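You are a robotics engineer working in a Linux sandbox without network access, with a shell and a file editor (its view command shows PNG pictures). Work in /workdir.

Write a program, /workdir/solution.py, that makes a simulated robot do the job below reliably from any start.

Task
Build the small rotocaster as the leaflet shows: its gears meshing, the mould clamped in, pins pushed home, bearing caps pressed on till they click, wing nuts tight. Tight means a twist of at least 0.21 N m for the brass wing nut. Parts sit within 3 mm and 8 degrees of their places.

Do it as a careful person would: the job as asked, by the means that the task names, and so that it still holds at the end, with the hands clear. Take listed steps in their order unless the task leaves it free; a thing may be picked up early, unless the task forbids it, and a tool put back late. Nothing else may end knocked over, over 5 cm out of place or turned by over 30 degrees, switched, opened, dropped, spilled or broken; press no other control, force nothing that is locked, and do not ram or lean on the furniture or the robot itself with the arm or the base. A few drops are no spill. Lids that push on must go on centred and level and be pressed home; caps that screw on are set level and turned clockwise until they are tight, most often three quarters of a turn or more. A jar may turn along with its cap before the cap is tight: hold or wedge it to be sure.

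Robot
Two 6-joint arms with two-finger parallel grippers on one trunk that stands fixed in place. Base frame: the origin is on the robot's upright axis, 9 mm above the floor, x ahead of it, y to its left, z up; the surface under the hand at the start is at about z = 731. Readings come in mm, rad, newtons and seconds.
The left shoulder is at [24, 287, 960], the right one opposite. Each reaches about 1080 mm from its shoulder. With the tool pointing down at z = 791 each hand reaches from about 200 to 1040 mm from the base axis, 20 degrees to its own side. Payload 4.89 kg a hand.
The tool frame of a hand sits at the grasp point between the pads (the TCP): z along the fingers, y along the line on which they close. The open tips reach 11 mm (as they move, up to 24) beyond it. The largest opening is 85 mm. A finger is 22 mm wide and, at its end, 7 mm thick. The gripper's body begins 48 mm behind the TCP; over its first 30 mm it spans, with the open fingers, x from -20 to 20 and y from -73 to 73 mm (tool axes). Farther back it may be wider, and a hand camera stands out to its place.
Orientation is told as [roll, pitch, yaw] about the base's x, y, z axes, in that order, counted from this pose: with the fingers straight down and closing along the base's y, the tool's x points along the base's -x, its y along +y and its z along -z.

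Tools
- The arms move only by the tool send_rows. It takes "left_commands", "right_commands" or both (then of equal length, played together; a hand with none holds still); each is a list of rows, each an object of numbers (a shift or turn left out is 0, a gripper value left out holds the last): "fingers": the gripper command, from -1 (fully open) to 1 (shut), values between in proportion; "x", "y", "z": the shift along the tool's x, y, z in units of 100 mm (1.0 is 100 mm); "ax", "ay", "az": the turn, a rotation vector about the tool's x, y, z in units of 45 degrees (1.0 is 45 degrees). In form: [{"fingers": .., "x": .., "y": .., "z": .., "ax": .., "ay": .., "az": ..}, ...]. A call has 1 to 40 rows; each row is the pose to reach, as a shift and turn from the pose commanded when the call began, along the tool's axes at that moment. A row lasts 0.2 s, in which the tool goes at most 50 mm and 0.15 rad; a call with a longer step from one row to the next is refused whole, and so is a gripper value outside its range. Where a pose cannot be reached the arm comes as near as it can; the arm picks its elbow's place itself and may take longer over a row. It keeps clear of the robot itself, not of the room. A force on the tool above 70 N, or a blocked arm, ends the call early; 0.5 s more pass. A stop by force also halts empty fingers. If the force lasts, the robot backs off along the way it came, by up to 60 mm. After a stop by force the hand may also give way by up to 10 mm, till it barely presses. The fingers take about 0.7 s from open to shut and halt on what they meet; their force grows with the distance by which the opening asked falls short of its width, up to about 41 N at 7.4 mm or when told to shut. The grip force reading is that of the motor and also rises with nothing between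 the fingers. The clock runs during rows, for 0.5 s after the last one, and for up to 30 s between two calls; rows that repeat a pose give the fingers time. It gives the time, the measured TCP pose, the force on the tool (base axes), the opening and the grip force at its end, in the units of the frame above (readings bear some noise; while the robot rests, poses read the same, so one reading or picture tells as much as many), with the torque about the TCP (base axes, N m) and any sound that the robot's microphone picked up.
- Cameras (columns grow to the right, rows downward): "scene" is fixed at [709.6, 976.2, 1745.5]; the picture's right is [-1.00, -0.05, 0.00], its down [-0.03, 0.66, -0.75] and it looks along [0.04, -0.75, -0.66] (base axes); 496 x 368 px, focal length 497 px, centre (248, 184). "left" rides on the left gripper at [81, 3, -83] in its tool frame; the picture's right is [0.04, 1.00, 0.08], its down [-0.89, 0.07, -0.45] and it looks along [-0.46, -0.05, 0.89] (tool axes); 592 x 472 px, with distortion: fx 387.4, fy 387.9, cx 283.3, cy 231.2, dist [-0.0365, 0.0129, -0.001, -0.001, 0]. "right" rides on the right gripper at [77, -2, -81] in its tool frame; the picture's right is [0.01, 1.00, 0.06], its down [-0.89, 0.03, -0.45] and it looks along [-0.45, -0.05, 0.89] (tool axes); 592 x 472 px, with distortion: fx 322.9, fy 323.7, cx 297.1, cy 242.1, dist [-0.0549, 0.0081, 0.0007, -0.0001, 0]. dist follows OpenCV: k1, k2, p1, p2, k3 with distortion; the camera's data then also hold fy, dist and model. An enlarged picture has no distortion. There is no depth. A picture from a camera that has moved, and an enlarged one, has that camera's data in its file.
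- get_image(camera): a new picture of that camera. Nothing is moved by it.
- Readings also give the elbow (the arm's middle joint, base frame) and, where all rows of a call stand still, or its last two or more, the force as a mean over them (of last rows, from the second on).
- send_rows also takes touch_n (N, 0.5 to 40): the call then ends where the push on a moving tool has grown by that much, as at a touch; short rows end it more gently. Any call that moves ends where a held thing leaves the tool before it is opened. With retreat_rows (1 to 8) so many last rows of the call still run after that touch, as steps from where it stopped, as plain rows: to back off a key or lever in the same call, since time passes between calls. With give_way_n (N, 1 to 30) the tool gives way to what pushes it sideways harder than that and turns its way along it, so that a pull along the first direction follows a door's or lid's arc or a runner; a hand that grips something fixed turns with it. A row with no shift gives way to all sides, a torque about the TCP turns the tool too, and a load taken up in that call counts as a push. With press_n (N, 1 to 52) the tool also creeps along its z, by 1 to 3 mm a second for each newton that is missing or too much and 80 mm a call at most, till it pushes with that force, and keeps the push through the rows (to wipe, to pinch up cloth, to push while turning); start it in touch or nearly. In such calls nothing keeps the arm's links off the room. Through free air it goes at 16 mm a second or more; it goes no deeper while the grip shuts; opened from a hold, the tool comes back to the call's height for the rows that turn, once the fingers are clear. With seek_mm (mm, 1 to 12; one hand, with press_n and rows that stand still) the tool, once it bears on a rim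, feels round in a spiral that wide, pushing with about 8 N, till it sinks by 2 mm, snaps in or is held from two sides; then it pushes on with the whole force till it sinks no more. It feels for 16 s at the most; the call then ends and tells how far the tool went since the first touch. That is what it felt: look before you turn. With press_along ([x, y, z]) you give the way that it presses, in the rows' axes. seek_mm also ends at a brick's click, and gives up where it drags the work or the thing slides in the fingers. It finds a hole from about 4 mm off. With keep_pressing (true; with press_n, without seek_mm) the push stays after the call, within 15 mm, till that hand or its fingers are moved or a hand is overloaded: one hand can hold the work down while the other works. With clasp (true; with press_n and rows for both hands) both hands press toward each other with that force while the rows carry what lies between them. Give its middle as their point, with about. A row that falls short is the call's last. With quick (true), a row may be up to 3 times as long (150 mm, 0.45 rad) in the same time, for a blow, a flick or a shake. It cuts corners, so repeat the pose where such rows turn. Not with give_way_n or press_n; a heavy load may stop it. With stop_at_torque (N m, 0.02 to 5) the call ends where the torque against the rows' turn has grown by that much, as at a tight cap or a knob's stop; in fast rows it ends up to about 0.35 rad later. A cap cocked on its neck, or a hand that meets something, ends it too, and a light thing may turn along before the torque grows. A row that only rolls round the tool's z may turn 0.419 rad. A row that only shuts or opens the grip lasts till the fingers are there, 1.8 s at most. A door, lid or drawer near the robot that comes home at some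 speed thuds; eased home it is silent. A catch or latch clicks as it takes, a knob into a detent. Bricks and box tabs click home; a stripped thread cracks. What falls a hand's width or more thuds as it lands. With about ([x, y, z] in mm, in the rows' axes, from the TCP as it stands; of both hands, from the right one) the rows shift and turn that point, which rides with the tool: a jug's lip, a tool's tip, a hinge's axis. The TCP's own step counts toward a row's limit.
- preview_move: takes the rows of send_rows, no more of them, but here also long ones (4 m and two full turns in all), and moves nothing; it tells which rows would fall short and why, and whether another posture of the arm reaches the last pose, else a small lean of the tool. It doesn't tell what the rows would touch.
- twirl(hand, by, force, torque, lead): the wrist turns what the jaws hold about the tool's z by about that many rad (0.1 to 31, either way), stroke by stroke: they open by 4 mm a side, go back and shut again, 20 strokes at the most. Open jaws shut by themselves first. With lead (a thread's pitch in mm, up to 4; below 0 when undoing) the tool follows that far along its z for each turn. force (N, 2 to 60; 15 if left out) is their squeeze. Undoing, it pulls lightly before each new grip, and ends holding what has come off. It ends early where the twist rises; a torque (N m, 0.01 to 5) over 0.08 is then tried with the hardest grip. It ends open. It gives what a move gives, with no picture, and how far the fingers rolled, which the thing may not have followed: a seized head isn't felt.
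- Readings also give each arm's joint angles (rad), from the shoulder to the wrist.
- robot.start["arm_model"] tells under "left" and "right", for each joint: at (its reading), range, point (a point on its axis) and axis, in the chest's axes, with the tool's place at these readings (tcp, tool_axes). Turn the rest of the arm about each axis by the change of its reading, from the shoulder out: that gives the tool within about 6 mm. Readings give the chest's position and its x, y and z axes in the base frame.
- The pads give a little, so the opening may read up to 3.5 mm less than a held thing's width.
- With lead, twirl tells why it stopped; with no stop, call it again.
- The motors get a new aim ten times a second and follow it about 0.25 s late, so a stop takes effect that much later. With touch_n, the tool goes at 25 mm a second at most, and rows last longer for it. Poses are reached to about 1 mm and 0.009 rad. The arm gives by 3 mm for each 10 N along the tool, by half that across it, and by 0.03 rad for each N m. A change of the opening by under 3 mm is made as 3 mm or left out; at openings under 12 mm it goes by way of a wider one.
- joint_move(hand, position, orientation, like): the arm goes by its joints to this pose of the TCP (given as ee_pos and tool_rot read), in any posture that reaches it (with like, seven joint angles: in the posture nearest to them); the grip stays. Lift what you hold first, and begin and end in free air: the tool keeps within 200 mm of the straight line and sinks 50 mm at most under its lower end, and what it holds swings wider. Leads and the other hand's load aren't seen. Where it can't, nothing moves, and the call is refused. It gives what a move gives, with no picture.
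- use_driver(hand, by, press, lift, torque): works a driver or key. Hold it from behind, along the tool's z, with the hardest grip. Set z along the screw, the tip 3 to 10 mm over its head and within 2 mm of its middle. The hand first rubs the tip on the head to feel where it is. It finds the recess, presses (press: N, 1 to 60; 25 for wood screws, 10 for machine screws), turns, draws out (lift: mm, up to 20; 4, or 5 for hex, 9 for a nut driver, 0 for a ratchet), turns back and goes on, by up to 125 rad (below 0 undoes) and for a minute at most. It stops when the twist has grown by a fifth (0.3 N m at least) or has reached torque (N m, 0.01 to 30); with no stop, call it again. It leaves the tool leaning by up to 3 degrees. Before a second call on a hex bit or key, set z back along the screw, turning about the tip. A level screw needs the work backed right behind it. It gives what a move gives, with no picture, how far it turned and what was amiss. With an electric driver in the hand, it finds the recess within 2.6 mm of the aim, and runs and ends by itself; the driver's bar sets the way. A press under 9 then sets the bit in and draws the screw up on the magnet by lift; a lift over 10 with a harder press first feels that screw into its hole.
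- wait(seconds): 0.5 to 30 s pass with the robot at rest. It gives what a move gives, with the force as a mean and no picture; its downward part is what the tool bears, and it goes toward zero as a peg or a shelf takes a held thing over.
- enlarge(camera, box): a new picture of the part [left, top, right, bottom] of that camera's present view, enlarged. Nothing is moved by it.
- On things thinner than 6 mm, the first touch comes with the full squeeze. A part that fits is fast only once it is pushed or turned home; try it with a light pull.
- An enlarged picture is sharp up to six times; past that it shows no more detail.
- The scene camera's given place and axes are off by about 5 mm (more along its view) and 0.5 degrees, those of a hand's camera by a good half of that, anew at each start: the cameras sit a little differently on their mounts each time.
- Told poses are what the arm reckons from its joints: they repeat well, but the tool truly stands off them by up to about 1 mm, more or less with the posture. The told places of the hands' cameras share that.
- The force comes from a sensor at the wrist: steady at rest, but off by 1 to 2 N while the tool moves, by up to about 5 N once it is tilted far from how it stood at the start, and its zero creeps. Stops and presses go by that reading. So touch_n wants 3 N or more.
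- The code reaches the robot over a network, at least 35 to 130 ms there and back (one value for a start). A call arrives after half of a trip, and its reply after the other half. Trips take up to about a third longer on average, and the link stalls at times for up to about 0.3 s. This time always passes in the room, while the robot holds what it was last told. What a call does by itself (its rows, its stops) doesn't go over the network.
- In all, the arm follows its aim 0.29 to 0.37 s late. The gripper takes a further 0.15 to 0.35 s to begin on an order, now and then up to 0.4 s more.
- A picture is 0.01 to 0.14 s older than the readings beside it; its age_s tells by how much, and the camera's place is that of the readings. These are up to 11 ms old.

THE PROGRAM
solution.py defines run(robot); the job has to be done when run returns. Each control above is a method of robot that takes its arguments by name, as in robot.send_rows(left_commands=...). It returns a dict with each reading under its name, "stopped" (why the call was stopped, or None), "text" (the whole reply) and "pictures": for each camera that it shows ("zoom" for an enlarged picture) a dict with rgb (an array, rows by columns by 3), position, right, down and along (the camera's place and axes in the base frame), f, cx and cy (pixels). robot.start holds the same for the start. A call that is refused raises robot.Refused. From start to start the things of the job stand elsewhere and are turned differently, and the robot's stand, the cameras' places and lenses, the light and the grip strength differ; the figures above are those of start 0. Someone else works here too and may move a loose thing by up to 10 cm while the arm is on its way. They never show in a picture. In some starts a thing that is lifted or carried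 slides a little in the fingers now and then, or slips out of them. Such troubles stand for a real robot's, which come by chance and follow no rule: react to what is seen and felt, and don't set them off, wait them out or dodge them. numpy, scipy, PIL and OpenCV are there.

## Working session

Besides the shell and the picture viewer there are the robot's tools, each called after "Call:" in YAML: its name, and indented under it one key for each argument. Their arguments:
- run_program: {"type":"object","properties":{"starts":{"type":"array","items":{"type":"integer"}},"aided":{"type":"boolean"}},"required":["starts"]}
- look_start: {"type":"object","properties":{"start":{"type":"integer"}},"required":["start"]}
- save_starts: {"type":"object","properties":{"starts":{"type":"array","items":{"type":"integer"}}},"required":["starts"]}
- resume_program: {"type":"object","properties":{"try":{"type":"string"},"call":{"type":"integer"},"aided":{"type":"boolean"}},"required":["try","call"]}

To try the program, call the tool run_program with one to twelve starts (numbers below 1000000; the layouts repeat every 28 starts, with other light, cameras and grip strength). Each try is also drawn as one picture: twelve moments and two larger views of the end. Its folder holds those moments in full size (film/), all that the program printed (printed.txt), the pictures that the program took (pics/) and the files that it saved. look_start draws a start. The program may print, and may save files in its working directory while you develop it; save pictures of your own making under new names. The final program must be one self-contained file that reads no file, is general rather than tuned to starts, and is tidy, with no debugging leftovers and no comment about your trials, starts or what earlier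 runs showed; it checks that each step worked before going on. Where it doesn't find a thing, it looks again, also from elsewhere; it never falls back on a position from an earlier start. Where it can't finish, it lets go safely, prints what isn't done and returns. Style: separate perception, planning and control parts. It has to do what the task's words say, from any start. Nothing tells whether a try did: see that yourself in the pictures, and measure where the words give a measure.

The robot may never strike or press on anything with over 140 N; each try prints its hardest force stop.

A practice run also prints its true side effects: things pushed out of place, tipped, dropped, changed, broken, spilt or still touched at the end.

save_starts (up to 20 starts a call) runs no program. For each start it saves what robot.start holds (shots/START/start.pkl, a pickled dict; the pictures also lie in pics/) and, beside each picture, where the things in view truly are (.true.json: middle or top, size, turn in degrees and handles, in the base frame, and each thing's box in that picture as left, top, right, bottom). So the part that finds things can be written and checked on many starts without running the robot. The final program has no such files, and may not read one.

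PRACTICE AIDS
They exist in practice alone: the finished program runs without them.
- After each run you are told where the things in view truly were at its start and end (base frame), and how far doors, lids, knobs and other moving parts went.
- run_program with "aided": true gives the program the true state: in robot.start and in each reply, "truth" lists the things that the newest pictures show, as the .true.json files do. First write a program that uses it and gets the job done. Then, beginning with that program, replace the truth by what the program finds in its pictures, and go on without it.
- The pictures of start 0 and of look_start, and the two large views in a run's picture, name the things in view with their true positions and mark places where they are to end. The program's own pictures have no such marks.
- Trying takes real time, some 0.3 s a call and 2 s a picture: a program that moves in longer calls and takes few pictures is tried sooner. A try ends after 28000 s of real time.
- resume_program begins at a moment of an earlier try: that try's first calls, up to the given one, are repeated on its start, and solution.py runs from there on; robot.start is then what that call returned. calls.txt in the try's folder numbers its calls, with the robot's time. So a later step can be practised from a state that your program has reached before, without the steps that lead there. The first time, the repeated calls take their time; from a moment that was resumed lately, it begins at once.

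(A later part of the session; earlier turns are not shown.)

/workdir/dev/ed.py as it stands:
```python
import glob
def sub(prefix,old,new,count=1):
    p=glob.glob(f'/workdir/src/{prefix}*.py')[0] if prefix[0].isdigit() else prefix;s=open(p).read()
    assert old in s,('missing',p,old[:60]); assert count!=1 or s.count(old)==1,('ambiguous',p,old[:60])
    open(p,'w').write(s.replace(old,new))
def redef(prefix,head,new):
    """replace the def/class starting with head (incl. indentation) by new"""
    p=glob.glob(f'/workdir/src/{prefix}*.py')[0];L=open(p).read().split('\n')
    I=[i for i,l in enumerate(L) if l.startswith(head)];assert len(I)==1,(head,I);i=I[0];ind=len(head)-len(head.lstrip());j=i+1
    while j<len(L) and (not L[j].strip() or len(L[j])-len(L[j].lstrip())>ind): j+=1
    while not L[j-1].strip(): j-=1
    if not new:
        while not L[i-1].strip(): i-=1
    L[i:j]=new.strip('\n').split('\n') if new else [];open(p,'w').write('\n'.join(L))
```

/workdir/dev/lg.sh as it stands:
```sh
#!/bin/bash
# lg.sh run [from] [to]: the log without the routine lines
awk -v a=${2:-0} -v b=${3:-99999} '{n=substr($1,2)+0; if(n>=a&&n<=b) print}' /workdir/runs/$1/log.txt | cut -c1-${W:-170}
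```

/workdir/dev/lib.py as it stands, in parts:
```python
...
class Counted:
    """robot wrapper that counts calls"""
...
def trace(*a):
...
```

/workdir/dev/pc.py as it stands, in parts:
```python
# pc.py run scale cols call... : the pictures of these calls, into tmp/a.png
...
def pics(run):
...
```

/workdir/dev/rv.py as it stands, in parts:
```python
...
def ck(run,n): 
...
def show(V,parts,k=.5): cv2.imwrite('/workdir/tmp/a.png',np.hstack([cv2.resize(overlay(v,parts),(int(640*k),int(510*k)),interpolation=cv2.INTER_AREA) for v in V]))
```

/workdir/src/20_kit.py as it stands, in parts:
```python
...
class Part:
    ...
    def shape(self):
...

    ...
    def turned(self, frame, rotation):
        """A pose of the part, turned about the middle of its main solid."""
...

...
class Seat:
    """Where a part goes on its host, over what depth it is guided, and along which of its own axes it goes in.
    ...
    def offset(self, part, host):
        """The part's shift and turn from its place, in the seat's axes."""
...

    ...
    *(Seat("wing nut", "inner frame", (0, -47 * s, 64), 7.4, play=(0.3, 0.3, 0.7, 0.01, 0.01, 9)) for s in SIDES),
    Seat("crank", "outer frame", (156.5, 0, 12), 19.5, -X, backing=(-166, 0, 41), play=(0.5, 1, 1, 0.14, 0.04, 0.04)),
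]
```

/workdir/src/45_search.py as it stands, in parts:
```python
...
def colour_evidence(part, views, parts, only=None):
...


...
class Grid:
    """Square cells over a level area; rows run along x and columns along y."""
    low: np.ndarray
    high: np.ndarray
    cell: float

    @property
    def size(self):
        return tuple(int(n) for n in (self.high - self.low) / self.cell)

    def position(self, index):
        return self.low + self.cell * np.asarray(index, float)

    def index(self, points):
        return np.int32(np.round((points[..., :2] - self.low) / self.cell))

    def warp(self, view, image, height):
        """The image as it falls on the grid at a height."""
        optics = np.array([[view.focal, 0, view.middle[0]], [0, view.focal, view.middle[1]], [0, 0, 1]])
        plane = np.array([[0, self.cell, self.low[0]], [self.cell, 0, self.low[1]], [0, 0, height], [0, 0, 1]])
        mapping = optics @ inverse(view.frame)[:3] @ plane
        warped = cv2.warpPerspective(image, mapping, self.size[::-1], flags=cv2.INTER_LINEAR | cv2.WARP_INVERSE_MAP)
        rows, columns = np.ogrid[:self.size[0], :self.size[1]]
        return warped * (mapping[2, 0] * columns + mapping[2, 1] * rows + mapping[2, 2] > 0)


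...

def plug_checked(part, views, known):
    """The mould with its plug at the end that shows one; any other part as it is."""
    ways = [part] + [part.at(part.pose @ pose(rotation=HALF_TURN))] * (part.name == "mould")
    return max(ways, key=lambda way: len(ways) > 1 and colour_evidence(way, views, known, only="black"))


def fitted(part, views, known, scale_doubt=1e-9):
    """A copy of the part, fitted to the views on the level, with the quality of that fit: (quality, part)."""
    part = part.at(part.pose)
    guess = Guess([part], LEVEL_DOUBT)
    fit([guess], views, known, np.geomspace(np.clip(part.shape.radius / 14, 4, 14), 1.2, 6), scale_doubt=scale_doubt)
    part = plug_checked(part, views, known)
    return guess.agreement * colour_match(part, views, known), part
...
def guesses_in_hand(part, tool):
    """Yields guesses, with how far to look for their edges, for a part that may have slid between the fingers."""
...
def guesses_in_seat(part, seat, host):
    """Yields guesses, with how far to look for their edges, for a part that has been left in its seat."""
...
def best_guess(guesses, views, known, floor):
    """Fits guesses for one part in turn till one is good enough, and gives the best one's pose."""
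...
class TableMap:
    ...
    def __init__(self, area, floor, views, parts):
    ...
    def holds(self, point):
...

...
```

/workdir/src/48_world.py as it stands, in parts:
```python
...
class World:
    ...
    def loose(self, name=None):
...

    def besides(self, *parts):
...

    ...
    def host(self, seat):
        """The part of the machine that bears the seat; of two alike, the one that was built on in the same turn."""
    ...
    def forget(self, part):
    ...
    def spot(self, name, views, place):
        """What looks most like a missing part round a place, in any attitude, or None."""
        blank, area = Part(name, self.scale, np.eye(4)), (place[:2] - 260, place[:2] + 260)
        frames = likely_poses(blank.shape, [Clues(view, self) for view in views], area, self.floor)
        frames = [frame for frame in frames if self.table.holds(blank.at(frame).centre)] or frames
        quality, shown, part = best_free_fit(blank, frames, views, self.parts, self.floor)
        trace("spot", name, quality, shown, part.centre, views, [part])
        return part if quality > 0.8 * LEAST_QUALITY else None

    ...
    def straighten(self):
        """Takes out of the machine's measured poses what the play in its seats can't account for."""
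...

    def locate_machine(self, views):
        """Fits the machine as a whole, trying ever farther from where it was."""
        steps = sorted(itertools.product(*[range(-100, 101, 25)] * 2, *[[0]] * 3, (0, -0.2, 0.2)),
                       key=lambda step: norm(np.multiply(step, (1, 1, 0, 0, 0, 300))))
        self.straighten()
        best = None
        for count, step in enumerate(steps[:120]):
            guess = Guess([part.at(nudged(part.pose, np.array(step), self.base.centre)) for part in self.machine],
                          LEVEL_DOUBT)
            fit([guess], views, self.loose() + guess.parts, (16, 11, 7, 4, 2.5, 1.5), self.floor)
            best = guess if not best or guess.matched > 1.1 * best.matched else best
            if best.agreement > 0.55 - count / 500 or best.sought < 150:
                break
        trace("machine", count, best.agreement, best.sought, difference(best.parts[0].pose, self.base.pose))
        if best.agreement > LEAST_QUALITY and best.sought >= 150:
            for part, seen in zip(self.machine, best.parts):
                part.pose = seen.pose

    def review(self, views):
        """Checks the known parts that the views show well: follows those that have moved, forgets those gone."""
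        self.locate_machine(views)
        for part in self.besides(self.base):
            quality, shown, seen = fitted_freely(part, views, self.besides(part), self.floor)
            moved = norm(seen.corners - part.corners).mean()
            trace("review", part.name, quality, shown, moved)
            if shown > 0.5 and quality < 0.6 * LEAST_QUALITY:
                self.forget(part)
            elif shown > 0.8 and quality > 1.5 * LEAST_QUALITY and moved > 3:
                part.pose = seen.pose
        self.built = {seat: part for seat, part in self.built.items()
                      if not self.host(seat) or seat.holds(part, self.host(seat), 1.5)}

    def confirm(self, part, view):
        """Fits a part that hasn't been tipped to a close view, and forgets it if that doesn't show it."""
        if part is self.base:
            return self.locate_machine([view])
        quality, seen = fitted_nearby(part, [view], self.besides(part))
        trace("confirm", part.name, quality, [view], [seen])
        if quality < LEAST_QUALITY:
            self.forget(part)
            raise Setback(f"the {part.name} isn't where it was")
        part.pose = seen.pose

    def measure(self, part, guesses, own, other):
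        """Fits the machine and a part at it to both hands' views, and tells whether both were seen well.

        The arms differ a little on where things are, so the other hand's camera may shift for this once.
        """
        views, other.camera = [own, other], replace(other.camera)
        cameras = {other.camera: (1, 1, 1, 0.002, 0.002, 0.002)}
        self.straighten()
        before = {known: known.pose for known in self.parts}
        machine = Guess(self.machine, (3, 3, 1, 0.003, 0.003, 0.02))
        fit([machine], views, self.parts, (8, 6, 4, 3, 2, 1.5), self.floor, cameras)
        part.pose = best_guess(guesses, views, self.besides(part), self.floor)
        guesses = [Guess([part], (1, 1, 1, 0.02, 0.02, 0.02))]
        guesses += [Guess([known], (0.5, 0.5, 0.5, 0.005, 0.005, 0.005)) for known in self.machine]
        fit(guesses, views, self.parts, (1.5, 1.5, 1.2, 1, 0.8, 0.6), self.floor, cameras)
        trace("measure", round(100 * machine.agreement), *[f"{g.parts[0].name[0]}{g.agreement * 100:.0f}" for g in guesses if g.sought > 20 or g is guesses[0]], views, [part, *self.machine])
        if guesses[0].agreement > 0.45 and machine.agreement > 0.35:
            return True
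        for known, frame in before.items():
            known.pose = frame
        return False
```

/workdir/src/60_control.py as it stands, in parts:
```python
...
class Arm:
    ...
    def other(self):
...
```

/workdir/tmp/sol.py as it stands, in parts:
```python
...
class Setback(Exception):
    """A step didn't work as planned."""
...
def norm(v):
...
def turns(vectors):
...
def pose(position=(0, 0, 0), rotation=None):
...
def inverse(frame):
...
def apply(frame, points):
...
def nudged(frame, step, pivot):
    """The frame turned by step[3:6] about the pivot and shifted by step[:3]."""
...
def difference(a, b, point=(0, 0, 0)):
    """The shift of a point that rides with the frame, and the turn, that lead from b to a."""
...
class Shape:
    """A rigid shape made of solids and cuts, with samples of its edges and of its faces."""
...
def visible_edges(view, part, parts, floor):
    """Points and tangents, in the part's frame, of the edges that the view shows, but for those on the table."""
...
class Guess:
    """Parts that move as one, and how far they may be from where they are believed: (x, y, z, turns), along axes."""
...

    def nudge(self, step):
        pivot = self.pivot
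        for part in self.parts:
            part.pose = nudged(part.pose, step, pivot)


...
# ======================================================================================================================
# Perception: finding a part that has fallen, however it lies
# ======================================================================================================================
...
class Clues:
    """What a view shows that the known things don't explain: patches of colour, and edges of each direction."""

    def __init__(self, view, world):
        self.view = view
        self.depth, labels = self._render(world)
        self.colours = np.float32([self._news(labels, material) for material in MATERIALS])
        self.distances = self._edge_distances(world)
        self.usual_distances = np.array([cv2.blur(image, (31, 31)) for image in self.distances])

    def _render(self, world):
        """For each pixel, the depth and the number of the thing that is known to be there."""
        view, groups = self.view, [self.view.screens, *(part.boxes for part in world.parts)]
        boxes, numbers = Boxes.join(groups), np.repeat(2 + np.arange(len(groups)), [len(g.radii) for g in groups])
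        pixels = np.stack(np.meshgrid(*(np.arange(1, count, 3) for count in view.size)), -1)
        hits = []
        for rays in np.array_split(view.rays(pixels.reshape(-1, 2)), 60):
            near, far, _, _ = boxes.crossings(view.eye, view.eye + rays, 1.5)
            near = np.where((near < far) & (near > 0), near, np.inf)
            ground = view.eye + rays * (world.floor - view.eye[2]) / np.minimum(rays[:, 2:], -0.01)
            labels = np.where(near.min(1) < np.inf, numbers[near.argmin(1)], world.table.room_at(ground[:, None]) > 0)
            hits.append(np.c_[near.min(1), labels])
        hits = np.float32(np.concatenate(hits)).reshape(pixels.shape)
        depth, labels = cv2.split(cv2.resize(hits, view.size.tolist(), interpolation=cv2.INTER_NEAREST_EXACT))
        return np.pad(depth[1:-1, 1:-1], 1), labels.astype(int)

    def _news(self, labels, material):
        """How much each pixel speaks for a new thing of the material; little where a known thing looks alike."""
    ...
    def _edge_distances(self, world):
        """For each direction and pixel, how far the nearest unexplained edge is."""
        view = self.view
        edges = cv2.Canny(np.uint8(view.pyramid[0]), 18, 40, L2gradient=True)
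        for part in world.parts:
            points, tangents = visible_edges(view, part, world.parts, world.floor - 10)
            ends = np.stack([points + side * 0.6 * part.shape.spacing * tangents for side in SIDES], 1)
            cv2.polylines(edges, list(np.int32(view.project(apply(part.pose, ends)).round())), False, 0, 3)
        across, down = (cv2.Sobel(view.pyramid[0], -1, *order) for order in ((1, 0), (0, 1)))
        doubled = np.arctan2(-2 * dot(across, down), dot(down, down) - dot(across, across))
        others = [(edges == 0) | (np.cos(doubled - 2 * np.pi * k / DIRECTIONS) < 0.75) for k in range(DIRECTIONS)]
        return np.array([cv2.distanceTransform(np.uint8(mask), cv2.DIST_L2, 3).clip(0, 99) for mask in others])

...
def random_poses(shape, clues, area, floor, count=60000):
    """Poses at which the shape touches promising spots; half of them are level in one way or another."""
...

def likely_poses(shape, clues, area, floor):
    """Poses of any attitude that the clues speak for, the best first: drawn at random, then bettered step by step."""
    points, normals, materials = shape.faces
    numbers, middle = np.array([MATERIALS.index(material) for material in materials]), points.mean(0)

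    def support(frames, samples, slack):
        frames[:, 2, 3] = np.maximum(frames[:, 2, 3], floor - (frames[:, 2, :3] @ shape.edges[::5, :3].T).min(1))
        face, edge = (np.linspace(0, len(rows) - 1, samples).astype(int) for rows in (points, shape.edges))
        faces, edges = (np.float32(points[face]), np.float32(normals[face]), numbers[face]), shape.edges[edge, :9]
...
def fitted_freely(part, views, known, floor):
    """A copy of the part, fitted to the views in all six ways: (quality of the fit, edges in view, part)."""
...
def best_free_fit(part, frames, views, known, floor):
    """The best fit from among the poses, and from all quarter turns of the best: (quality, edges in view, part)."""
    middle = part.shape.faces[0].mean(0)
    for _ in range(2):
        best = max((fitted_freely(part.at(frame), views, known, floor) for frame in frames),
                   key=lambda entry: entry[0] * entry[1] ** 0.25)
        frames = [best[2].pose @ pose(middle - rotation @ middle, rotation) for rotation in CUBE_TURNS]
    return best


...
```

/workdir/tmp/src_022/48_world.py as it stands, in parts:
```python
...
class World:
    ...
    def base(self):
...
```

View /workdir/tmp/a.png

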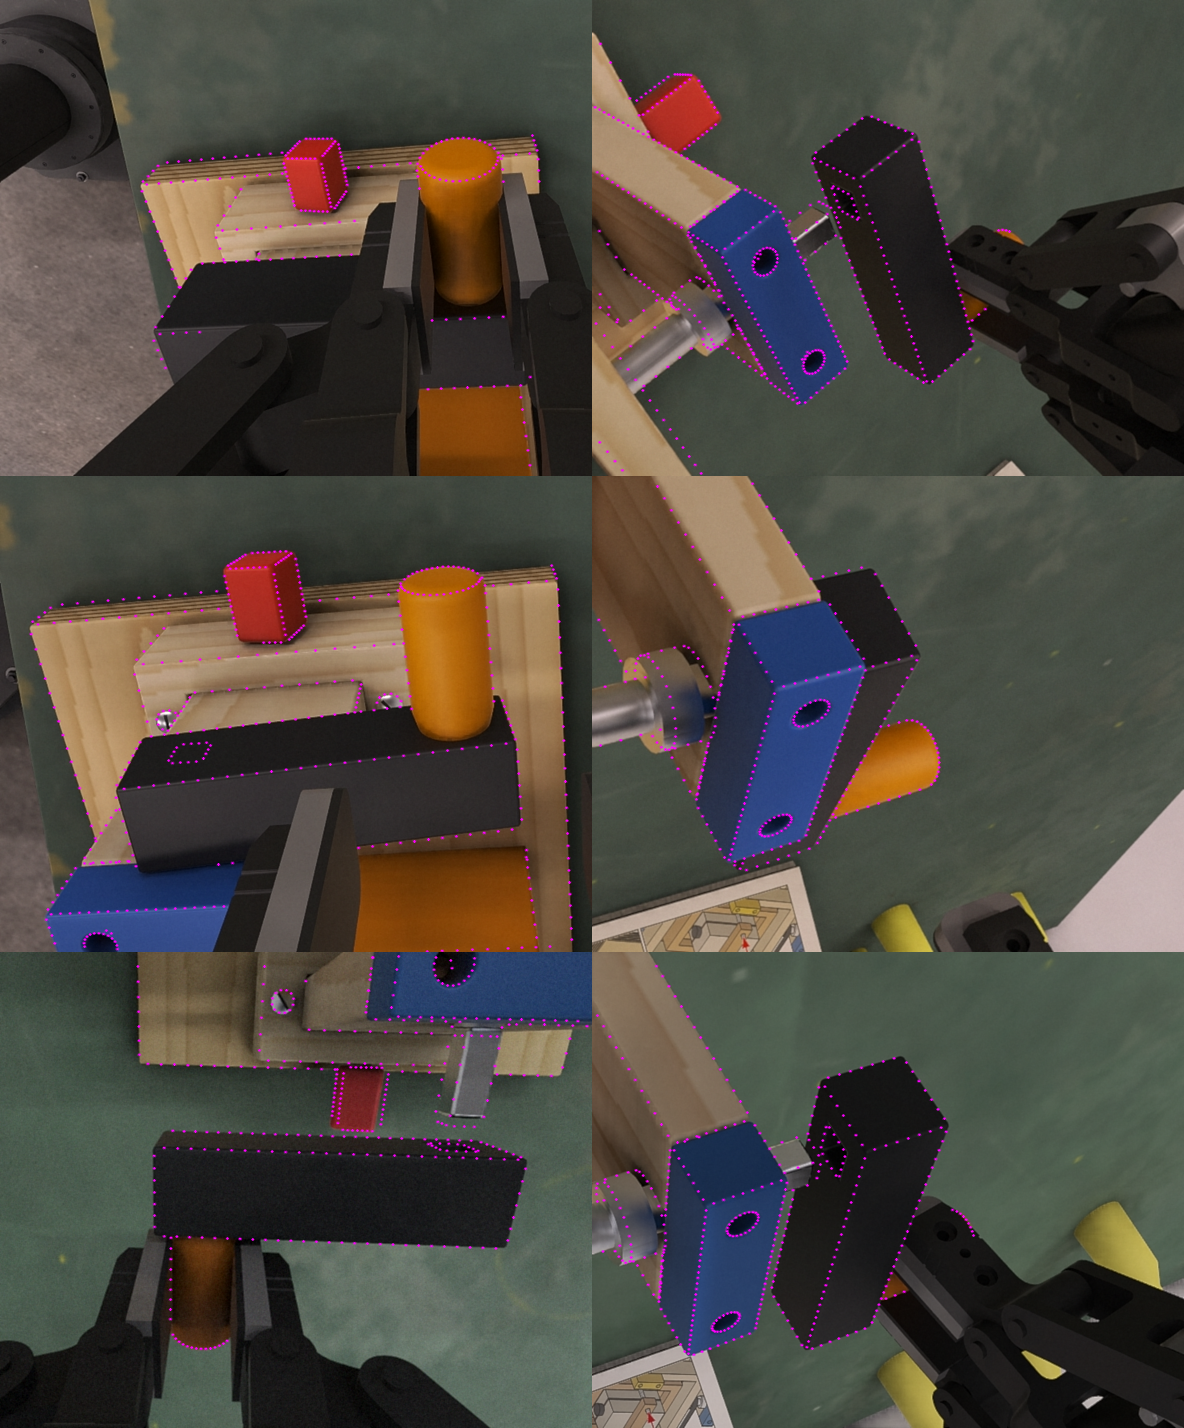

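```bash
cd /workdir; W=130 dev/lg.sh 024_start52 1077 1077 | awk '{printf "%s; ", substr($0,8)}'; echo; W=130 dev/lg.sh 024_start52 215 250 | grep -v review; W=130 dev/lg.sh 024_start49 458 472;  W=130 dev/lg.sh 024_start64 130 150; W=130 dev/lg.sh 024_start64 517 545;  W=130 dev/lg.sh 024_start64 985 1012; W=130 dev/lg.sh 024_start45 572 597 | grep -v review
```

```text
machine 0 0.62 3572 [ 0.44 -3.16  0.03  0.   -0.   -0.  ]; review rest 0.74 0.49 1.16; review rest 0.63 0.19 5.59; review upright 0.58 0.88 1.49; review upright 0.0 0.0 0.0; review inner frame 0.58 0.81 5.18; review outer frame 0.64 0.66 4.49; review mould 0.31 0.82 2.79; review clamp bar 0.58 0.55 4.26; review long cap 0.0 0.0 0.0; review long cap 0.69 1.57 0.8; review short cap 0.73 0.74 4.45; review short cap 0.5 0.88 1.38; review pin 0.0 0.0 0.0; review wing nut 0.64 0.34 2.52; review wing nut 0.72 0.34 4.99; review pin 0.59 1.4 1.9; spot crank 0.69 1.69 [757.43 280.06 861.95]; 
[218] pushed [  2.5 -12.7   0.8] False
[225] measure 33 p82 b67 u34
[225] SETBACK the pin wasn't seen in its seat
[225] == built 2 t 459 real 517 pin
[232] machine 0 0.89 1290 [-0.02 -4.32  0.01 -0.   -0.    0.  ]
[232] spot pin 0.82 0.69 [726.41 262.1  769.11]
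[238] stray pin 0.64 1.26 [727.1  262.31  41.11] [-0.03  0.96  0.26] True
[245] grip pin left 0.14 1.76 0.83 26.42
[250] pushed [  2.37 -14.29  -1.61] False
[459] measure 87 s96 o81 i96
[459] seated short cap [ 0.1   0.04 -0.01] [-0.33  0.03  0.12]
[459] == built 12 t 797 real 798
[461] confirm mould 0.8
[461] SETBACK the mould has shifted
[461] == built 12 t 804 real 803
[463] confirm mould 0.79
[463] SETBACK the mould has shifted
[463] == built 12 t 810 real 807
[465] confirm mould 0.8
[465] SETBACK the mould has shifted
[465] == built 12 t 817 real 811
[467] confirm mould 0.8
[467] SETBACK the mould has shifted
[467] == built 12 t 823 real 815
[469] confirm mould 0.85
[472] grip mould right 0.17 2.71 0.78 30.0
[132] grip upright right 0.22 0.07 0.0 0.26
[133] drawn [0.24 0.22 1.51] False
[133] no route right 18.0 -68.52 [738.86  71.31 928.81]
[138] measure 24 u84 b28
[140] machine 62 0.63 695 [82.88 19.4  -0.01  0.   -0.    0.01]
[140] SETBACK the upright and its seat weren't seen well
[140] == built 0 t 293 real 345
[146] confirm upright 0.78
[149] machine 0 0.98 245 [ 3.31 -0.7   0.   -0.   -0.   -0.02]
[518] confirm mould 0.91
[521] grip mould right 0.02 0.19 0.0 0.26
[522] drawn [-0.7   0.18  2.61] False
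[527] measure 92 m73 o92 i93 s96 s98
[527] SETBACK the mould has slid too far in the fingers
[527] == built 12 t 1006 real 942
[527] no route right 4.72 -61.05 [ 884.29 -153.79  821.13]
[534] confirm mould 0.8
[536] confirm mould 0.84
[539] grip mould right 0.02 0.17 0.0 0.26
[540] drawn [-0.52 -0.58  2.21] False
[544] measure 93 m72 o92 l86 i90 s98 s96
[544] line up [-0.4   0.41 13.47] [ 0.93 -0.19  0.34]
[991] twists [0.13 0.31 0.35 0.39 0.37 0.37 0.39 0.45]
[996] measure 50 w63 o90 i68 s95 m68 c39
[996] seated wing nut [-0.04  0.35  2.17] [ 0.02 -0.64  0.49]
[996] SETBACK the wing nut isn't home
[996] == built 15 t 1772 real 1890
[1001] grip wing nut right -0.1 1.62 1.17 0.61
[1009] twists [0.16 0.32 0.43]
[572] confirm wing nut 0.84
[575] grip wing nut right -14.34 2.01 1.5 0.26
[577] SETBACK the fingers didn't close properly on the wing nut
[577] == built 14 t 1127 real 1034 wing nut
[584] machine 0 0.75 1938 [-0.57  1.28  0.03 -0.   -0.    0.  ]
[584] spot wing nut 0.87 1.59 [ 798.61 -321.42  739.33]
[590] stray wing nut 0.53 1.56 [ 798.61 -321.68    8.22] [-0.    0.01  1.  ] True
[592] confirm wing nut 0.74
[595] grip wing nut right -0.44 2.02 1.5 0.83
[596] drawn [ 0.08 -0.02  1.13] False
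```

```bash
cd /workdir; python3 - <<'E'
import cv2,numpy as np
r=lambda s,n: cv2.imread(f'runs/024_start{s}/v{n:04d}.jpg')
A=np.hstack([r(49,461),r(49,463),r(45,572),r(45,592)]);B=np.hstack([r(64,527),r(64,996)])
cv2.imwrite('tmp/a.png',cv2.resize(np.vstack([A,B]),None,fx=.72,fy=.72,interpolation=cv2.INTER_AREA))
E
cd dev; python3 - <<'E'
from rv import *
j=ck('024_start45',572);print([p.centre for p in j.world.loose('wing nut')])
E
```

```text
[array([790.71, 566.91, 739.77]), array([ 860.16, -300.23,  739.5 ])]
```

View /workdir/tmp/a.png

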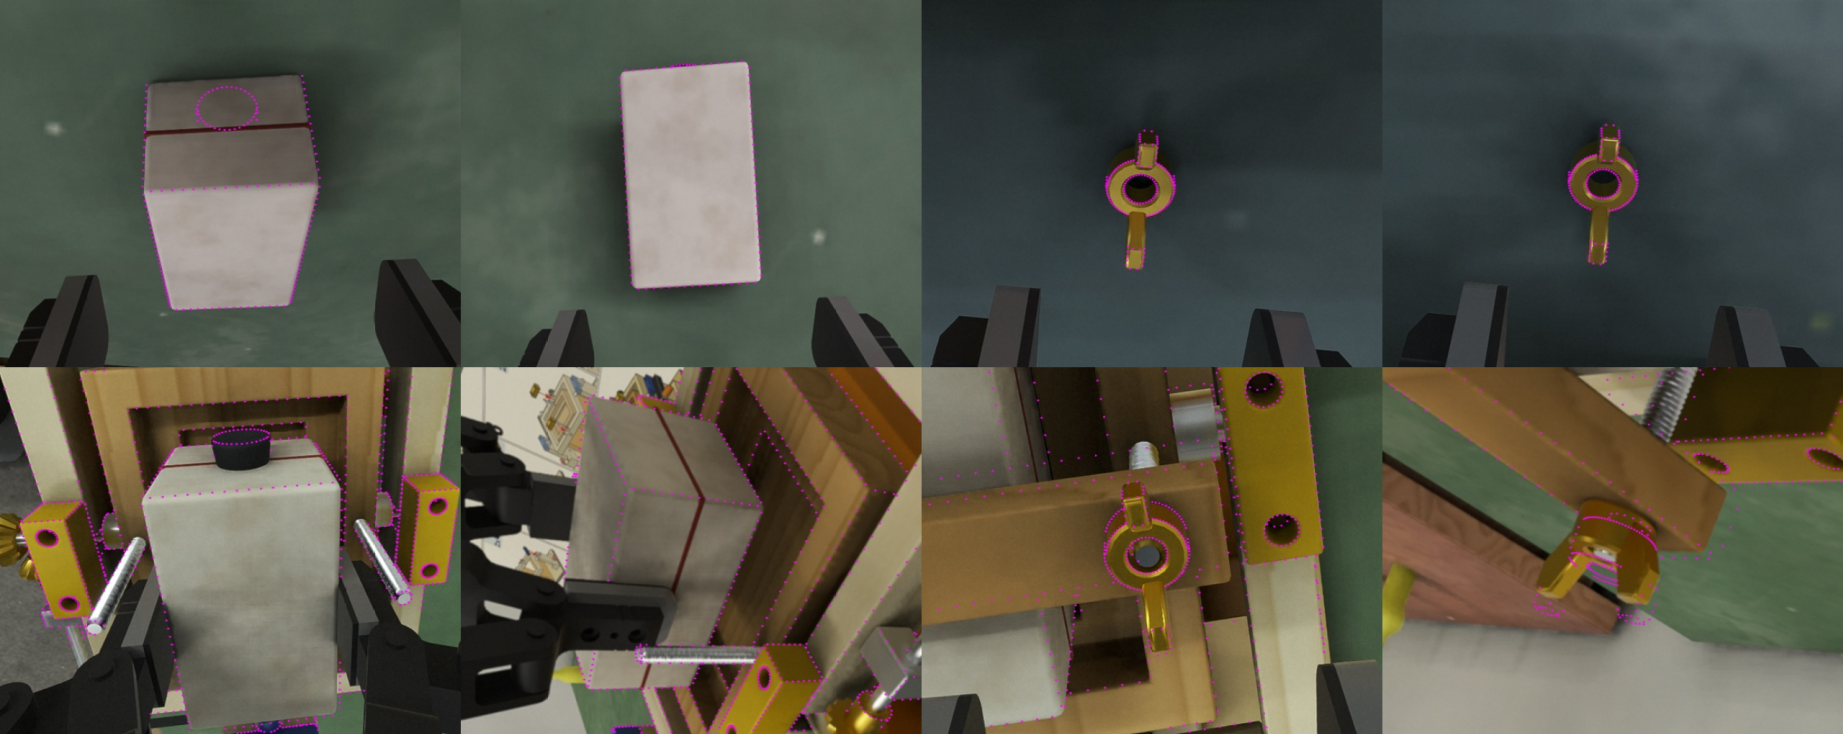

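```bash
cd /workdir; cp -r src tmp/src_024; python3 - <<'E'
import glob,re,collections
D=collections.defaultdict(list)
for f in glob.glob('runs/024*/log.txt'):
    for l in open(f):
        if m:=re.match(r'\[\d+\] grip ([a-z ]+) (left|right)',l): k=m[1]
        elif m:=re.match(r'\[\d+\] drawn \[(.*)\]',l): D[k].append(float(m[1].split()[2]))
for k,v in D.items(): v.sort();print(k,len(v),v[0],v[len(v)//2],v[-2:])
E
cd dev; python3 - <<'E'
from ed import *
# --- strays: general pose search
sub('46','''    def __init__(self, view, world):
        self.view = view
        self.depth, labels = self._render(world)
        self.colours = np.float32([self._news(labels, material) for material in MATERIALS])
        self.distances = self._edge_distances(world)''','''    def __init__(self, view, world, known):
        self.view, self.known = view, known
        self.depth, labels = self._render(world)
        self.colours = np.float32([self._news(labels, material) for material in MATERIALS])
        self.distances = self._edge_distances(world)''')
sub('46','*(part.boxes for part in world.parts)]','*(part.boxes for part in self.known)]')
sub('46','''        for part in world.parts:
            points, tangents = visible_edges(view, part, world.parts, world.floor - 10)''','''        for part in self.known:
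            points, tangents = visible_edges(view, part, self.known, world.floor - 10)''')
redef('46','def likely_poses','''
def varied(shape, frames, rotations, shifts=0):
    """Each of the shape's poses (n), turned about its middle and shifted in several ways (m or n, m): (n, m, 4, 4)."""
    middle, changes = shape.faces[0].mean(0), np.tile(np.eye(4), (*rotations.shape[:-2], 1, 1))
    changes[..., :3, :3], changes[..., :3, 3] = rotations, middle - rotations @ middle + shifts
    return np.array(frames)[:, None] @ changes


def likely_poses(shape, frames, clues, floor, freedom=1):
    """The poses that the clues speak for most, the best first: the best of those given, bettered by random steps."""
    points, normals, materials = shape.faces
    numbers = np.array([MATERIALS.index(material) for material in materials])

    def support(frames, samples, slack):
        frames[:, 2, 3] = np.maximum(frames[:, 2, 3], floor - (frames[:, 2, :3] @ shape.edges[::5, :3].T).min(1))
        face, edge = (np.linspace(0, len(rows) - 1, samples).astype(int) for rows in (points, shape.edges))
        faces, edges = (np.float32(points[face]), np.float32(normals[face]), numbers[face]), shape.edges[edge, :9]
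        return np.concatenate([sum(clue.support(some, faces, np.float32(edges), slack) for clue in clues)
                               for some in np.array_split(frames, len(frames) // 1000 + 1)])

    frames = frames.reshape(-1, 4, 4)
    scores = support(frames, 32, shape.radius / 6)
    for count, spread in zip(np.geomspace(400, 24, 14).astype(int), np.geomspace(0.25, 0.025, 14)):
        steps = DICE.normal(0, spread, (count, 30, 6)) * np.linspace(0, 1, 30)[:, None] * freedom
        frames = frames[np.argsort(-scores)[:count]]
        trials = varied(shape, frames, turns(steps[..., 3:]), shape.radius * steps[..., :3] / 2)
        scores = support(trials.reshape(-1, 4, 4), 80, shape.radius * spread / 1.5).reshape(count, -1)
        frames, scores = trials[np.arange(count), scores.argmax(1)], scores.max(1)
    return frames[np.argsort(-scores)]
''')
sub('46','''    middle = part.shape.faces[0].mean(0)
    for _ in range(2):''','''    for _ in range(2):''')
sub('46','frames = [best[2].pose @ pose(middle - rotation @ middle, rotation) for rotation in CUBE_TURNS]','frames = varied(part.shape, [best[2].pose], CUBE_TURNS)[0]')
sub('46','# Perception: finding a part that has fallen, however it lies','# Perception: finding what has been moved or has fallen, however it lies')
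# --- guess evidence
sub('40','''    def nudge(self, step):
        pivot''','''    @property
    def evidence(self):
        """How much the edges in view speak for the guess, or against it."""
        return self.matched - 0.5 * self.sought

    def nudge(self, step):
        pivot''')
redef('45','def plug_checked','''
def plug_checked(part, views, known):
    """The mould with its plug at the end that shows one; any other part as it is."""
    if part.name != "mould":
        return part
    ways, evidence = [part, part.at(part.turned(part.pose, HALF_TURN))], []
    for way in ways:
        fit([guess := Guess([way], [1e-5] * 6)], views, known, [1.2])
        evidence.append(guess.evidence + 2 * colour_evidence(way, views, known, only="black"))
    trace("plug", *evidence)
    return ways[int(evidence[1] > evidence[0] + 8)]
''')
sub('48','''        frames = likely_poses(blank.shape, [Clues(view, self) for view in views], area, self.floor)
        frames = [frame for frame in frames if self.table.holds(blank.at(frame).centre)] or frames
''','''        shape, clues = blank.shape, [Clues(view, self, self.parts) for view in views]
        frames = likely_poses(shape, random_poses(shape, clues, area, self.floor), clues, self.floor)
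        frames = [*likely_poses(shape, varied(shape, frames, CUBE_TURNS), clues, self.floor), *frames]
        frames = [frame for frame in frames if self.table.holds(blank.at(frame).centre)] or frames
        frames += [lost.pose for lost in self.lost if lost.name == name]
''')
redef('48','    def locate_machine','''
    def load_of(self, host):
        """A part of the machine with all that is built onto it."""
        return [host] + [load for seat, part in self.built.items() if self.host(seat) is host
                         for load in self.load_of(part)]

    def fit_as_one(self, parts, frames, views, doubt, spans):
        """Fits parts that move as one from poses of the first, till one is good enough. Gives the best guess."""
        best = None
        for frame in frames:
            guess = Guess([part.at(frame @ inverse(parts[0].pose) @ part.pose) for part in parts], doubt, frame[:3, :3])
            fit([guess], views, self.besides(*parts) + guess.parts, spans, self.floor)
            best = guess if not best or guess.evidence > best.evidence + 0.03 * guess.sought else best
            if best.agreement > 0.72 or guess is best and best.sought < 30:
                break
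        if best.agreement > 0.45:
            for part, seen in zip(parts, best.parts):
                part.pose = seen.pose
        return best

    def likely_bases(self, views):
        """Yields the base's pose, and then the poses round about that the views speak for."""
        yield self.base.pose
        places = [(inverse(self.base.pose) @ part.pose, solid) for part in self.machine for solid in part.shape.solids]
        whole = Shape([replace(solid, centre=apply(frame, solid.centre), axes=frame[:3, :3] @ solid.axes)
                       for frame, solid in places if not solid.is_rod], spacing=8)
        steps = DICE.normal(0, (100, 100, 0, 0, 0, 0.5), (5000, 6)) * DICE.random((5000, 1))
        frames = varied(whole, [self.base.pose], turns(steps[:, 3:]), steps[:, :3])
        clues = [Clues(view, self, self.loose()) for view in views]
        yield from likely_poses(whole, frames, clues, self.floor - 1, (1, 1, 0, 0, 0, 0.5))

    def follow_frames(self, views):
        """Finds how far the frames have slid along the main axle."""
        if frame := self.built.get(AXLE_SEAT):
            starts = [frame.pose @ pose(mm * X) for mm in (0, -1.8, 1.8, -3.6, 3.6)]
            self.fit_as_one(self.load_of(frame), starts, views, AXLE_SEAT.play, (2, 1.5, 1))

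    def locate_machine(self, views):
        """Fits the machine as a whole. Tells whether it was found, or else is hardly in view."""
        self.straighten()
        before = self.base.pose
        found = self.fit_as_one(self.machine, self.likely_bases(views), views, LEVEL_DOUBT, (8, 6, 4, 3, 2, 1.5))
        trace("machine", found.agreement, found.sought, difference(self.base.pose, before))
        self.follow_frames(views)
        return found.agreement > 0.45 or found.sought < 150
''')
sub('20','''    Seat("crank", "outer frame", (156.5, 0, 12), 19.5, -X, backing=(-166, 0, 41), play=(0.5, 1, 1, 0.14, 0.04, 0.04)),
]''','''    Seat("crank", "outer frame", (156.5, 0, 12), 19.5, -X, backing=(-166, 0, 41), play=(0.5, 1, 1, 0.14, 0.04, 0.04)),
]
AXLE_SEAT = next(seat for seat in SEATS if seat.name == "outer frame")''')
E
cat > t2.py <<'E'
# machine locator test on search dumps with synthetic displacements
from rv import *
Counted.quiet=True;R=np.random.default_rng(int(sys.argv[1]))
F=[f for f in sorted(glob.glob('../runs/02[34]*/d*.pkl')) if os.path.getsize(f)>2.3e6]
for f in F[int(sys.argv[1])::2]:
    if '024_start46' in f and int(f[-8:-4])>400: continue
    try: D=pickle.load(open(f,'rb'))
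    except Exception as e: continue
    if len(D)!=4: continue
    w,name,place,V=D;w.lost=[];b0=w.base.pose;L=[];lib.trace=lambda *a:L.append(a)
    ok=w.locate_machine(V);true={p:p.pose for p in w.machine};out=[f[8:],len(w.built),ok,round(L[-1][1],2),L[-1][2],L[-1][3][[0,1,5]]]
    for k in range(3):
        st=np.r_[R.normal(0,1,2),0,0,0,0];st=st/norm(st)*(15,50,100)[k];st[5]=R.normal(0,(0.03,0.1,0.3)[k])
        for p in true: p.pose=nudged(true[p],st,true[w.base][:3,3])
        t0=time.time();w.locate_machine(V);out+=[f'{norm(w.base.corners-w.base.at(true[w.base]).corners).max():.1f}/{L[-1][1]:.2f}']
    print(*out,round(time.time()-t0,1),flush=True)
E
export OMP_NUM_THREADS=1 OPENBLAS_NUM_THREADS=1; (python3 t2.py 0 > ../tmp/d1.txt 2>&1 & python3 t2.py 1 > ../tmp/d2.txt 2>&1; wait); cat ../tmp/d1.txt ../tmp/d2.txt
```

```text
inner frame 8 0.7 2.37 [3.73, 4.26]
clamp bar 13 0.36 1.32 [1.78, 6.09]
pin 21 0.02 0.77 [1.42, 1.78]
long cap 20 0.25 1.15 [2.11, 2.25]
short cap 18 0.09 0.9 [1.27, 1.97]
wing nut 16 0.35 0.76 [1.42, 1.93]
rest 14 1.58 2.62 [2.95, 3.32]
upright 18 0.44 1.35 [2.26, 3.47]
outer frame 6 2.71 4.07 [6.15, 6.27]
mould 6 2.21 3.16 [4.99, 5.58]
crank 10 0.55 1.45 [1.86, 2.05]
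023_start34/d0107.pkl 0 True 0.94 1070 [-0.44 -0.28  0.  ] 0.0/0.94 0.0/0.94 0.0/0.94 1.3
023_start34/d0152.pkl 0 True 0.9 1290 [-0.39 -0.21  0.  ] 0.0/0.90 0.0/0.90 0.0/0.90 1.4
023_start34/d0192.pkl 0 True 0.93 1117 [-2.97 -0.36  0.01] 0.0/0.93 0.0/0.93 0.0/0.93 1.4
023_start56/d0064.pkl 0 True 0.91 668 [ 0.48 -0.5  -0.  ] 0.0/0.91 0.0/0.91 0.0/0.91 1.2
023_start56/d0307.pkl 2 True 0.83 687 [ 0.69  1.26 -0.  ] 0.0/0.83 0.0/0.83 0.0/0.83 1.0
024_start45/d0584.pkl 14 True 0.73 1937 [-0.59  1.24  0.  ] 0.8/0.74 0.4/0.75 0.4/0.75 1.4
024_start46/d0278.pkl 2 True 0.69 1185 [-1.52 -0.32 -0.  ] 0.1/0.69 0.2/0.69 0.2/0.69 2.2
024_start46/d0357.pkl 2 True 0.76 1702 [ 73.56 130.09   0.73] 0.0/0.76 0.0/0.76 0.0/0.76 1.2
024_start46/d0381.pkl 1 True 0.83 1392 [ -6.15 158.45   1.12] 0.0/0.83 0.0/0.83 0.0/0.83 1.2
024_start52/d0232.pkl 2 True 0.9 1287 [-0.03 -4.29 -0.  ] 0.0/0.89 0.0/0.89 0.0/0.89 1.2
024_start52/d1091.pkl 11 True 0.65 4108 [-0.57 -0.07  0.  ] 0.5/0.80 0.5/0.80 0.5/0.80 1.8
024_start52/d1126.pkl 11 True 0.71 4306 [-0.37  0.12 -0.  ] 0.4/0.73 0.5/0.73 0.5/0.73 1.8
024_start54/d0926.pkl 16 True 0.82 2562 [ 0.46 -1.42  0.01] 0.6/0.84 0.6/0.84 0.6/0.84 1.6
024_start54/d0972.pkl 16 True 0.76 1207 [ 1.63 -0.52  0.01] 0.1/0.81 0.1/0.81 0.1/0.81 1.3
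023_start34/d0133.pkl 0 True 0.94 974 [ 0.14  0.05 -0.  ] 0.0/0.94 0.0/0.94 0.0/0.94 1.0
023_start34/d0171.pkl 0 True 0.93 1127 [0.25 0.32 0.  ] 0.0/0.93 0.0/0.93 0.0/0.93 1.0
023_start35/d0545.pkl 11 True 0.78 2879 [-0.5   0.49 -0.  ] 0.0/0.79 0.0/0.79 0.0/0.79 1.4
023_start56/d0091.pkl 0 True 0.89 1348 [-0.36  1.1   0.  ] 0.0/0.88 0.0/0.88 0.0/0.88 1.1
024_start45/d0138.pkl 0 True 0.9 106 [-1.11 -0.36  0.01] 0.1/0.90 0.2/0.91 0.0/0.90 1.0
024_start46/d0228.pkl 2 True 0.79 1663 [ 0.05 -3.36 -0.  ] 0.1/0.79 0.1/0.79 0.1/0.79 1.2
024_start46/d0323.pkl 2 True 0.79 1572 [-7.77 17.96  0.01] 0.0/0.79 0.0/0.79 0.0/0.79 1.2
024_start46/d0369.pkl 1 True 0.84 1169 [ 73.5  130.73   0.73] 0.0/0.84 0.0/0.84 0.0/0.84 1.1
024_start46/d0393.pkl 0 True 0.73 746 [ -6.3  158.42   1.12] 0.0/0.73 0.0/0.73 0.0/0.73 1.1
024_start49/d0938.pkl 16 True 0.59 4277 [-2.21 -2.61 -0.  ] 0.2/0.62 0.2/0.62 0.3/0.60 8.7
024_start52/d1077.pkl 16 True 0.6 3585 [ 0.46 -2.81 -0.  ] 1.1/0.73 1.1/0.73 1.1/0.73 1.6
024_start52/d1112.pkl 11 True 0.7 4156 [ 0.91 -0.02 -0.  ] 0.5/0.72 0.5/0.72 0.5/0.72 1.7
024_start54/d0722.pkl 15 True 0.83 4900 [ 0.   -0.46  0.  ] 0.2/0.84 0.2/0.84 0.2/0.84 2.0
024_start54/d0946.pkl 16 True 0.82 1529 [-1.8   0.78 -0.01] 0.5/0.80 0.7/0.79 0.5/0.80 1.3
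```

```bash
cd /workdir/dev; python3 - <<'E'
from ed import *
redef('48','    def review','''
    def review(self, views, parts=None):
        """Checks the parts, as far as the views show them well: follows those that have moved, forgets those gone."""
        if not self.locate_machine(views):
            raise Setback("the machine isn't where it was")
        for part in self.besides(self.base) if parts is None else parts:
            quality, shown, seen = fitted_freely(part, views, self.besides(part), self.floor)
            moved = norm(seen.corners - part.corners).mean()
            trace("review", part.name, quality, shown, moved)
            if shown > 0.5 and quality < 0.6 * LEAST_QUALITY:
                self.forget(part)
            elif shown > 0.8 and quality > 1.5 * LEAST_QUALITY and moved > 3 and parts is None:
                part.pose = seen.pose
                self.built = {seat: other for seat, other in self.built.items()
                              if other is not part or not self.host(seat) or seat.holds(part, self.host(seat), 1.5)}
''')
redef('48','    def measure','''
    def measure(self, part, guesses, own, other):
        """Fits the machine and a part at it to both hands' views, and tells whether both were seen well.

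        The arms differ a little on where things are, so the other hand's camera may shift for this once.
        """
        views, camera = [own, other], other.camera
        self.straighten()
        before = {known: known.pose for known in self.parts}
        for is_retry in (False, True):
            other.camera = replace(camera)
            cameras = {other.camera: (1, 1, 1, 0.002, 0.002, 0.002)}
            if is_retry:
                self.locate_machine(views)
            machine = Guess(self.machine, (3, 3, 1, 0.003, 0.003, 0.02))
            fit([machine], views, self.parts, np.geomspace(3 if is_retry else 8, 1.5, 6), self.floor, cameras)
            if machine.agreement > 0.7:
                break
        self.follow_frames(views)
        part.pose = best_guess(guesses, views, self.besides(part), self.floor)
        guess = Guess([part], (1, 1, 1, 0.02, 0.02, 0.02))
        rest = [Guess([known], (0.5, 0.5, 0.5, 0.005, 0.005, 0.005)) for known in self.machine]
        fit([guess, *rest], views, self.parts, (1.5, 1.5, 1.2, 1, 0.8, 0.6), self.floor, cameras)
        trace("measure" + "!" * is_retry, round(100 * machine.agreement), *[f"{g.parts[0].name[0]}{g.agreement * 100:.0f}" for g in [guess, *rest] if g.sought > 20 or g is guess], views, [part, *self.machine])
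        if guess.agreement > 0.45 and sum(known.evidence for known in rest) > 0:
            return True
        for known, frame in before.items():
            known.pose = frame
        return False
''')
sub('48','''        if part is self.base:
            return self.locate_machine([view])
''','''        if part is self.base:
            return self.review([view], [])
''')
E
cat > t3.py <<'E'
# re-measure dumps: t3.py run:n ...
from rv import *
for a in sys.argv[1:]:
    run,n=a.split(':');w,part,x,own,other=pickle.load(open(f'../runs/{run}/d{int(n):04d}.pkl','rb'));Counted.n=a[-8:]
    seat=SEATS[x] if isinstance(x,int) else None;G=guesses_in_seat(part,seat,w.host(seat)) if seat else guesses_in_hand(part,x);t0=time.time()
    ok=w.measure(part,G,own,other);print('   ',ok,seat.offset(part,w.host(seat))*[1,1,1,57,57,57] if seat else '',AXLE_SEAT in w.built and AXLE_SEAT.offset(w.built[AXLE_SEAT],w.base)[0].round(1),round(time.time()-t0,1))
show([own,other],[part,*w.machine],1)
E
export OMP_NUM_THREADS=1 OPENBLAS_NUM_THREADS=1; S=024_start; python3 t3.py ${S}46:{221,271,339,344} ${S}52:{225,902,979,997,1051,1070} ${S}49:{890,910,931,962,980} ${S}54:{277,294,1006} ${S}64:{138,996}
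```

```text
[rt46:221] measure 82 p40 b91 u84
    False [-2.57  0.71 -0.47 -0.09 -1.43 -0.01] False 1.1
[rt46:271] machine 0.8 266 [-0.26 -1.25  0.    0.   -0.    0.  ]
[rt46:271] measure! 83 p55 b84 u88
    True [14.19  1.66  1.61  2.86 -1.57  4.09] False 1.0
[rt46:339] machine 0.77 214 [-3.02 16.85 -0.   -0.    0.    0.  ]
[rt46:339] measure! 78 p83 b88 u68
    True  False 1.6
[rt46:344] machine 0.39 196 [0. 0. 0. 0. 0. 0.]
[rt46:344] measure! 35 p61 b26 u47
    False  False 2.5
[rt52:225] machine 0.71 227 [ 0.26 -1.92 -0.   -0.   -0.   -0.  ]
[rt52:225] measure! 76 p51 b75 u78
    True [ 0.75  0.08 -1.3  -4.33  1.09  2.93] False 2.7
[rt52:902] measure 70 c86 b80 u81 p57 o90 l97
    True  -2.0 0.5
[rt52:979] measure 72 c92 b88 u77 p74 o90 l91
    True [-0.31  0.87  0.13  5.85 -0.09  0.32] -1.8 0.4
[rt52:997] measure 85 c94 b85 u81 o33 l93
    True [-2.72  1.16  0.39  6.27 -0.18  0.16] 1.0 0.4
[t52:1051] measure 75 c51 b85 u71 p77 o81 l89
    True [ 0.34 -0.58  0.72  1.14  1.24  1.71] -3.4 0.8
[t52:1070] measure 82 c25 b82 u52 o36 l94
    False [-6.52  0.14  1.52  1.22  1.16  2.69] 1.0 0.8
[rt49:890] measure 78 c87 b92 u80 p35 o88 l96
    True  -0.7 0.5
[rt49:910] measure 80 c72 b81 u88 o87 l98
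    True [-0.38  1.56  0.91  3.65 -0.95 -0.19] -1.2 0.8
[rt49:931] measure 80 c97 b87 u88 p33 o86 l94
    True [-0.42  0.94  0.38  5.61 -0.56 -0.23] -1.8 0.4
[rt49:962] measure 74 c93 b87 u89 p65 o96 l98 i87 s80
    True [-0.07  0.26  0.11  6.19 -0.49 -0.03] -2.0 0.5
[rt49:980] machine 0.63 907 [-0.14 -0.36 -0.01  0.   -0.    0.  ]
[rt49:980] measure! 84 c55 b84 u83 p39 r79 o93 l91 i69 s91 s87 m84 c80
    True [ 0.45 -0.14  0.69 -0.53  0.76  1.78] -2.5 5.1
[rt54:277] machine 0.85 703 [ 3.47  0.25  0.01 -0.   -0.   -0.02]
[rt54:277] measure! 87 r96 b94 u79 p69
    True [0.09 1.22 0.73 0.76 0.18 0.24] False 1.5
[rt54:294] machine 0.87 675 [ 1.59  0.33  0.01  0.   -0.   -0.02]
[rt54:294] measure! 88 r96 b95 u86 p58
    True [ 0.1   2.58  1.38  1.32  0.22 -0.24] False 0.3
[t54:1006] measure 78 c91 b91 u85 p72 o94 l94
    True [ 0.1  -0.05 -0.61  5.95  0.25 -0.09] -2.0 0.4
[rt64:138] machine 0.78 598 [85.32 17.97 -0.02  0.   -0.   -0.01]
[rt64:138] measure! 90 u83 b88
    True  False 1.4
[rt64:996] machine 0.46 448 [ 0.4  -1.09  0.01 -0.   -0.    0.01]
[rt64:996] measure! 54 w64 o91 i49 s95 m70 c43
    True [ 0.09  0.88  2.29  0.01 -0.67  0.  ] 0.1 5.0
```

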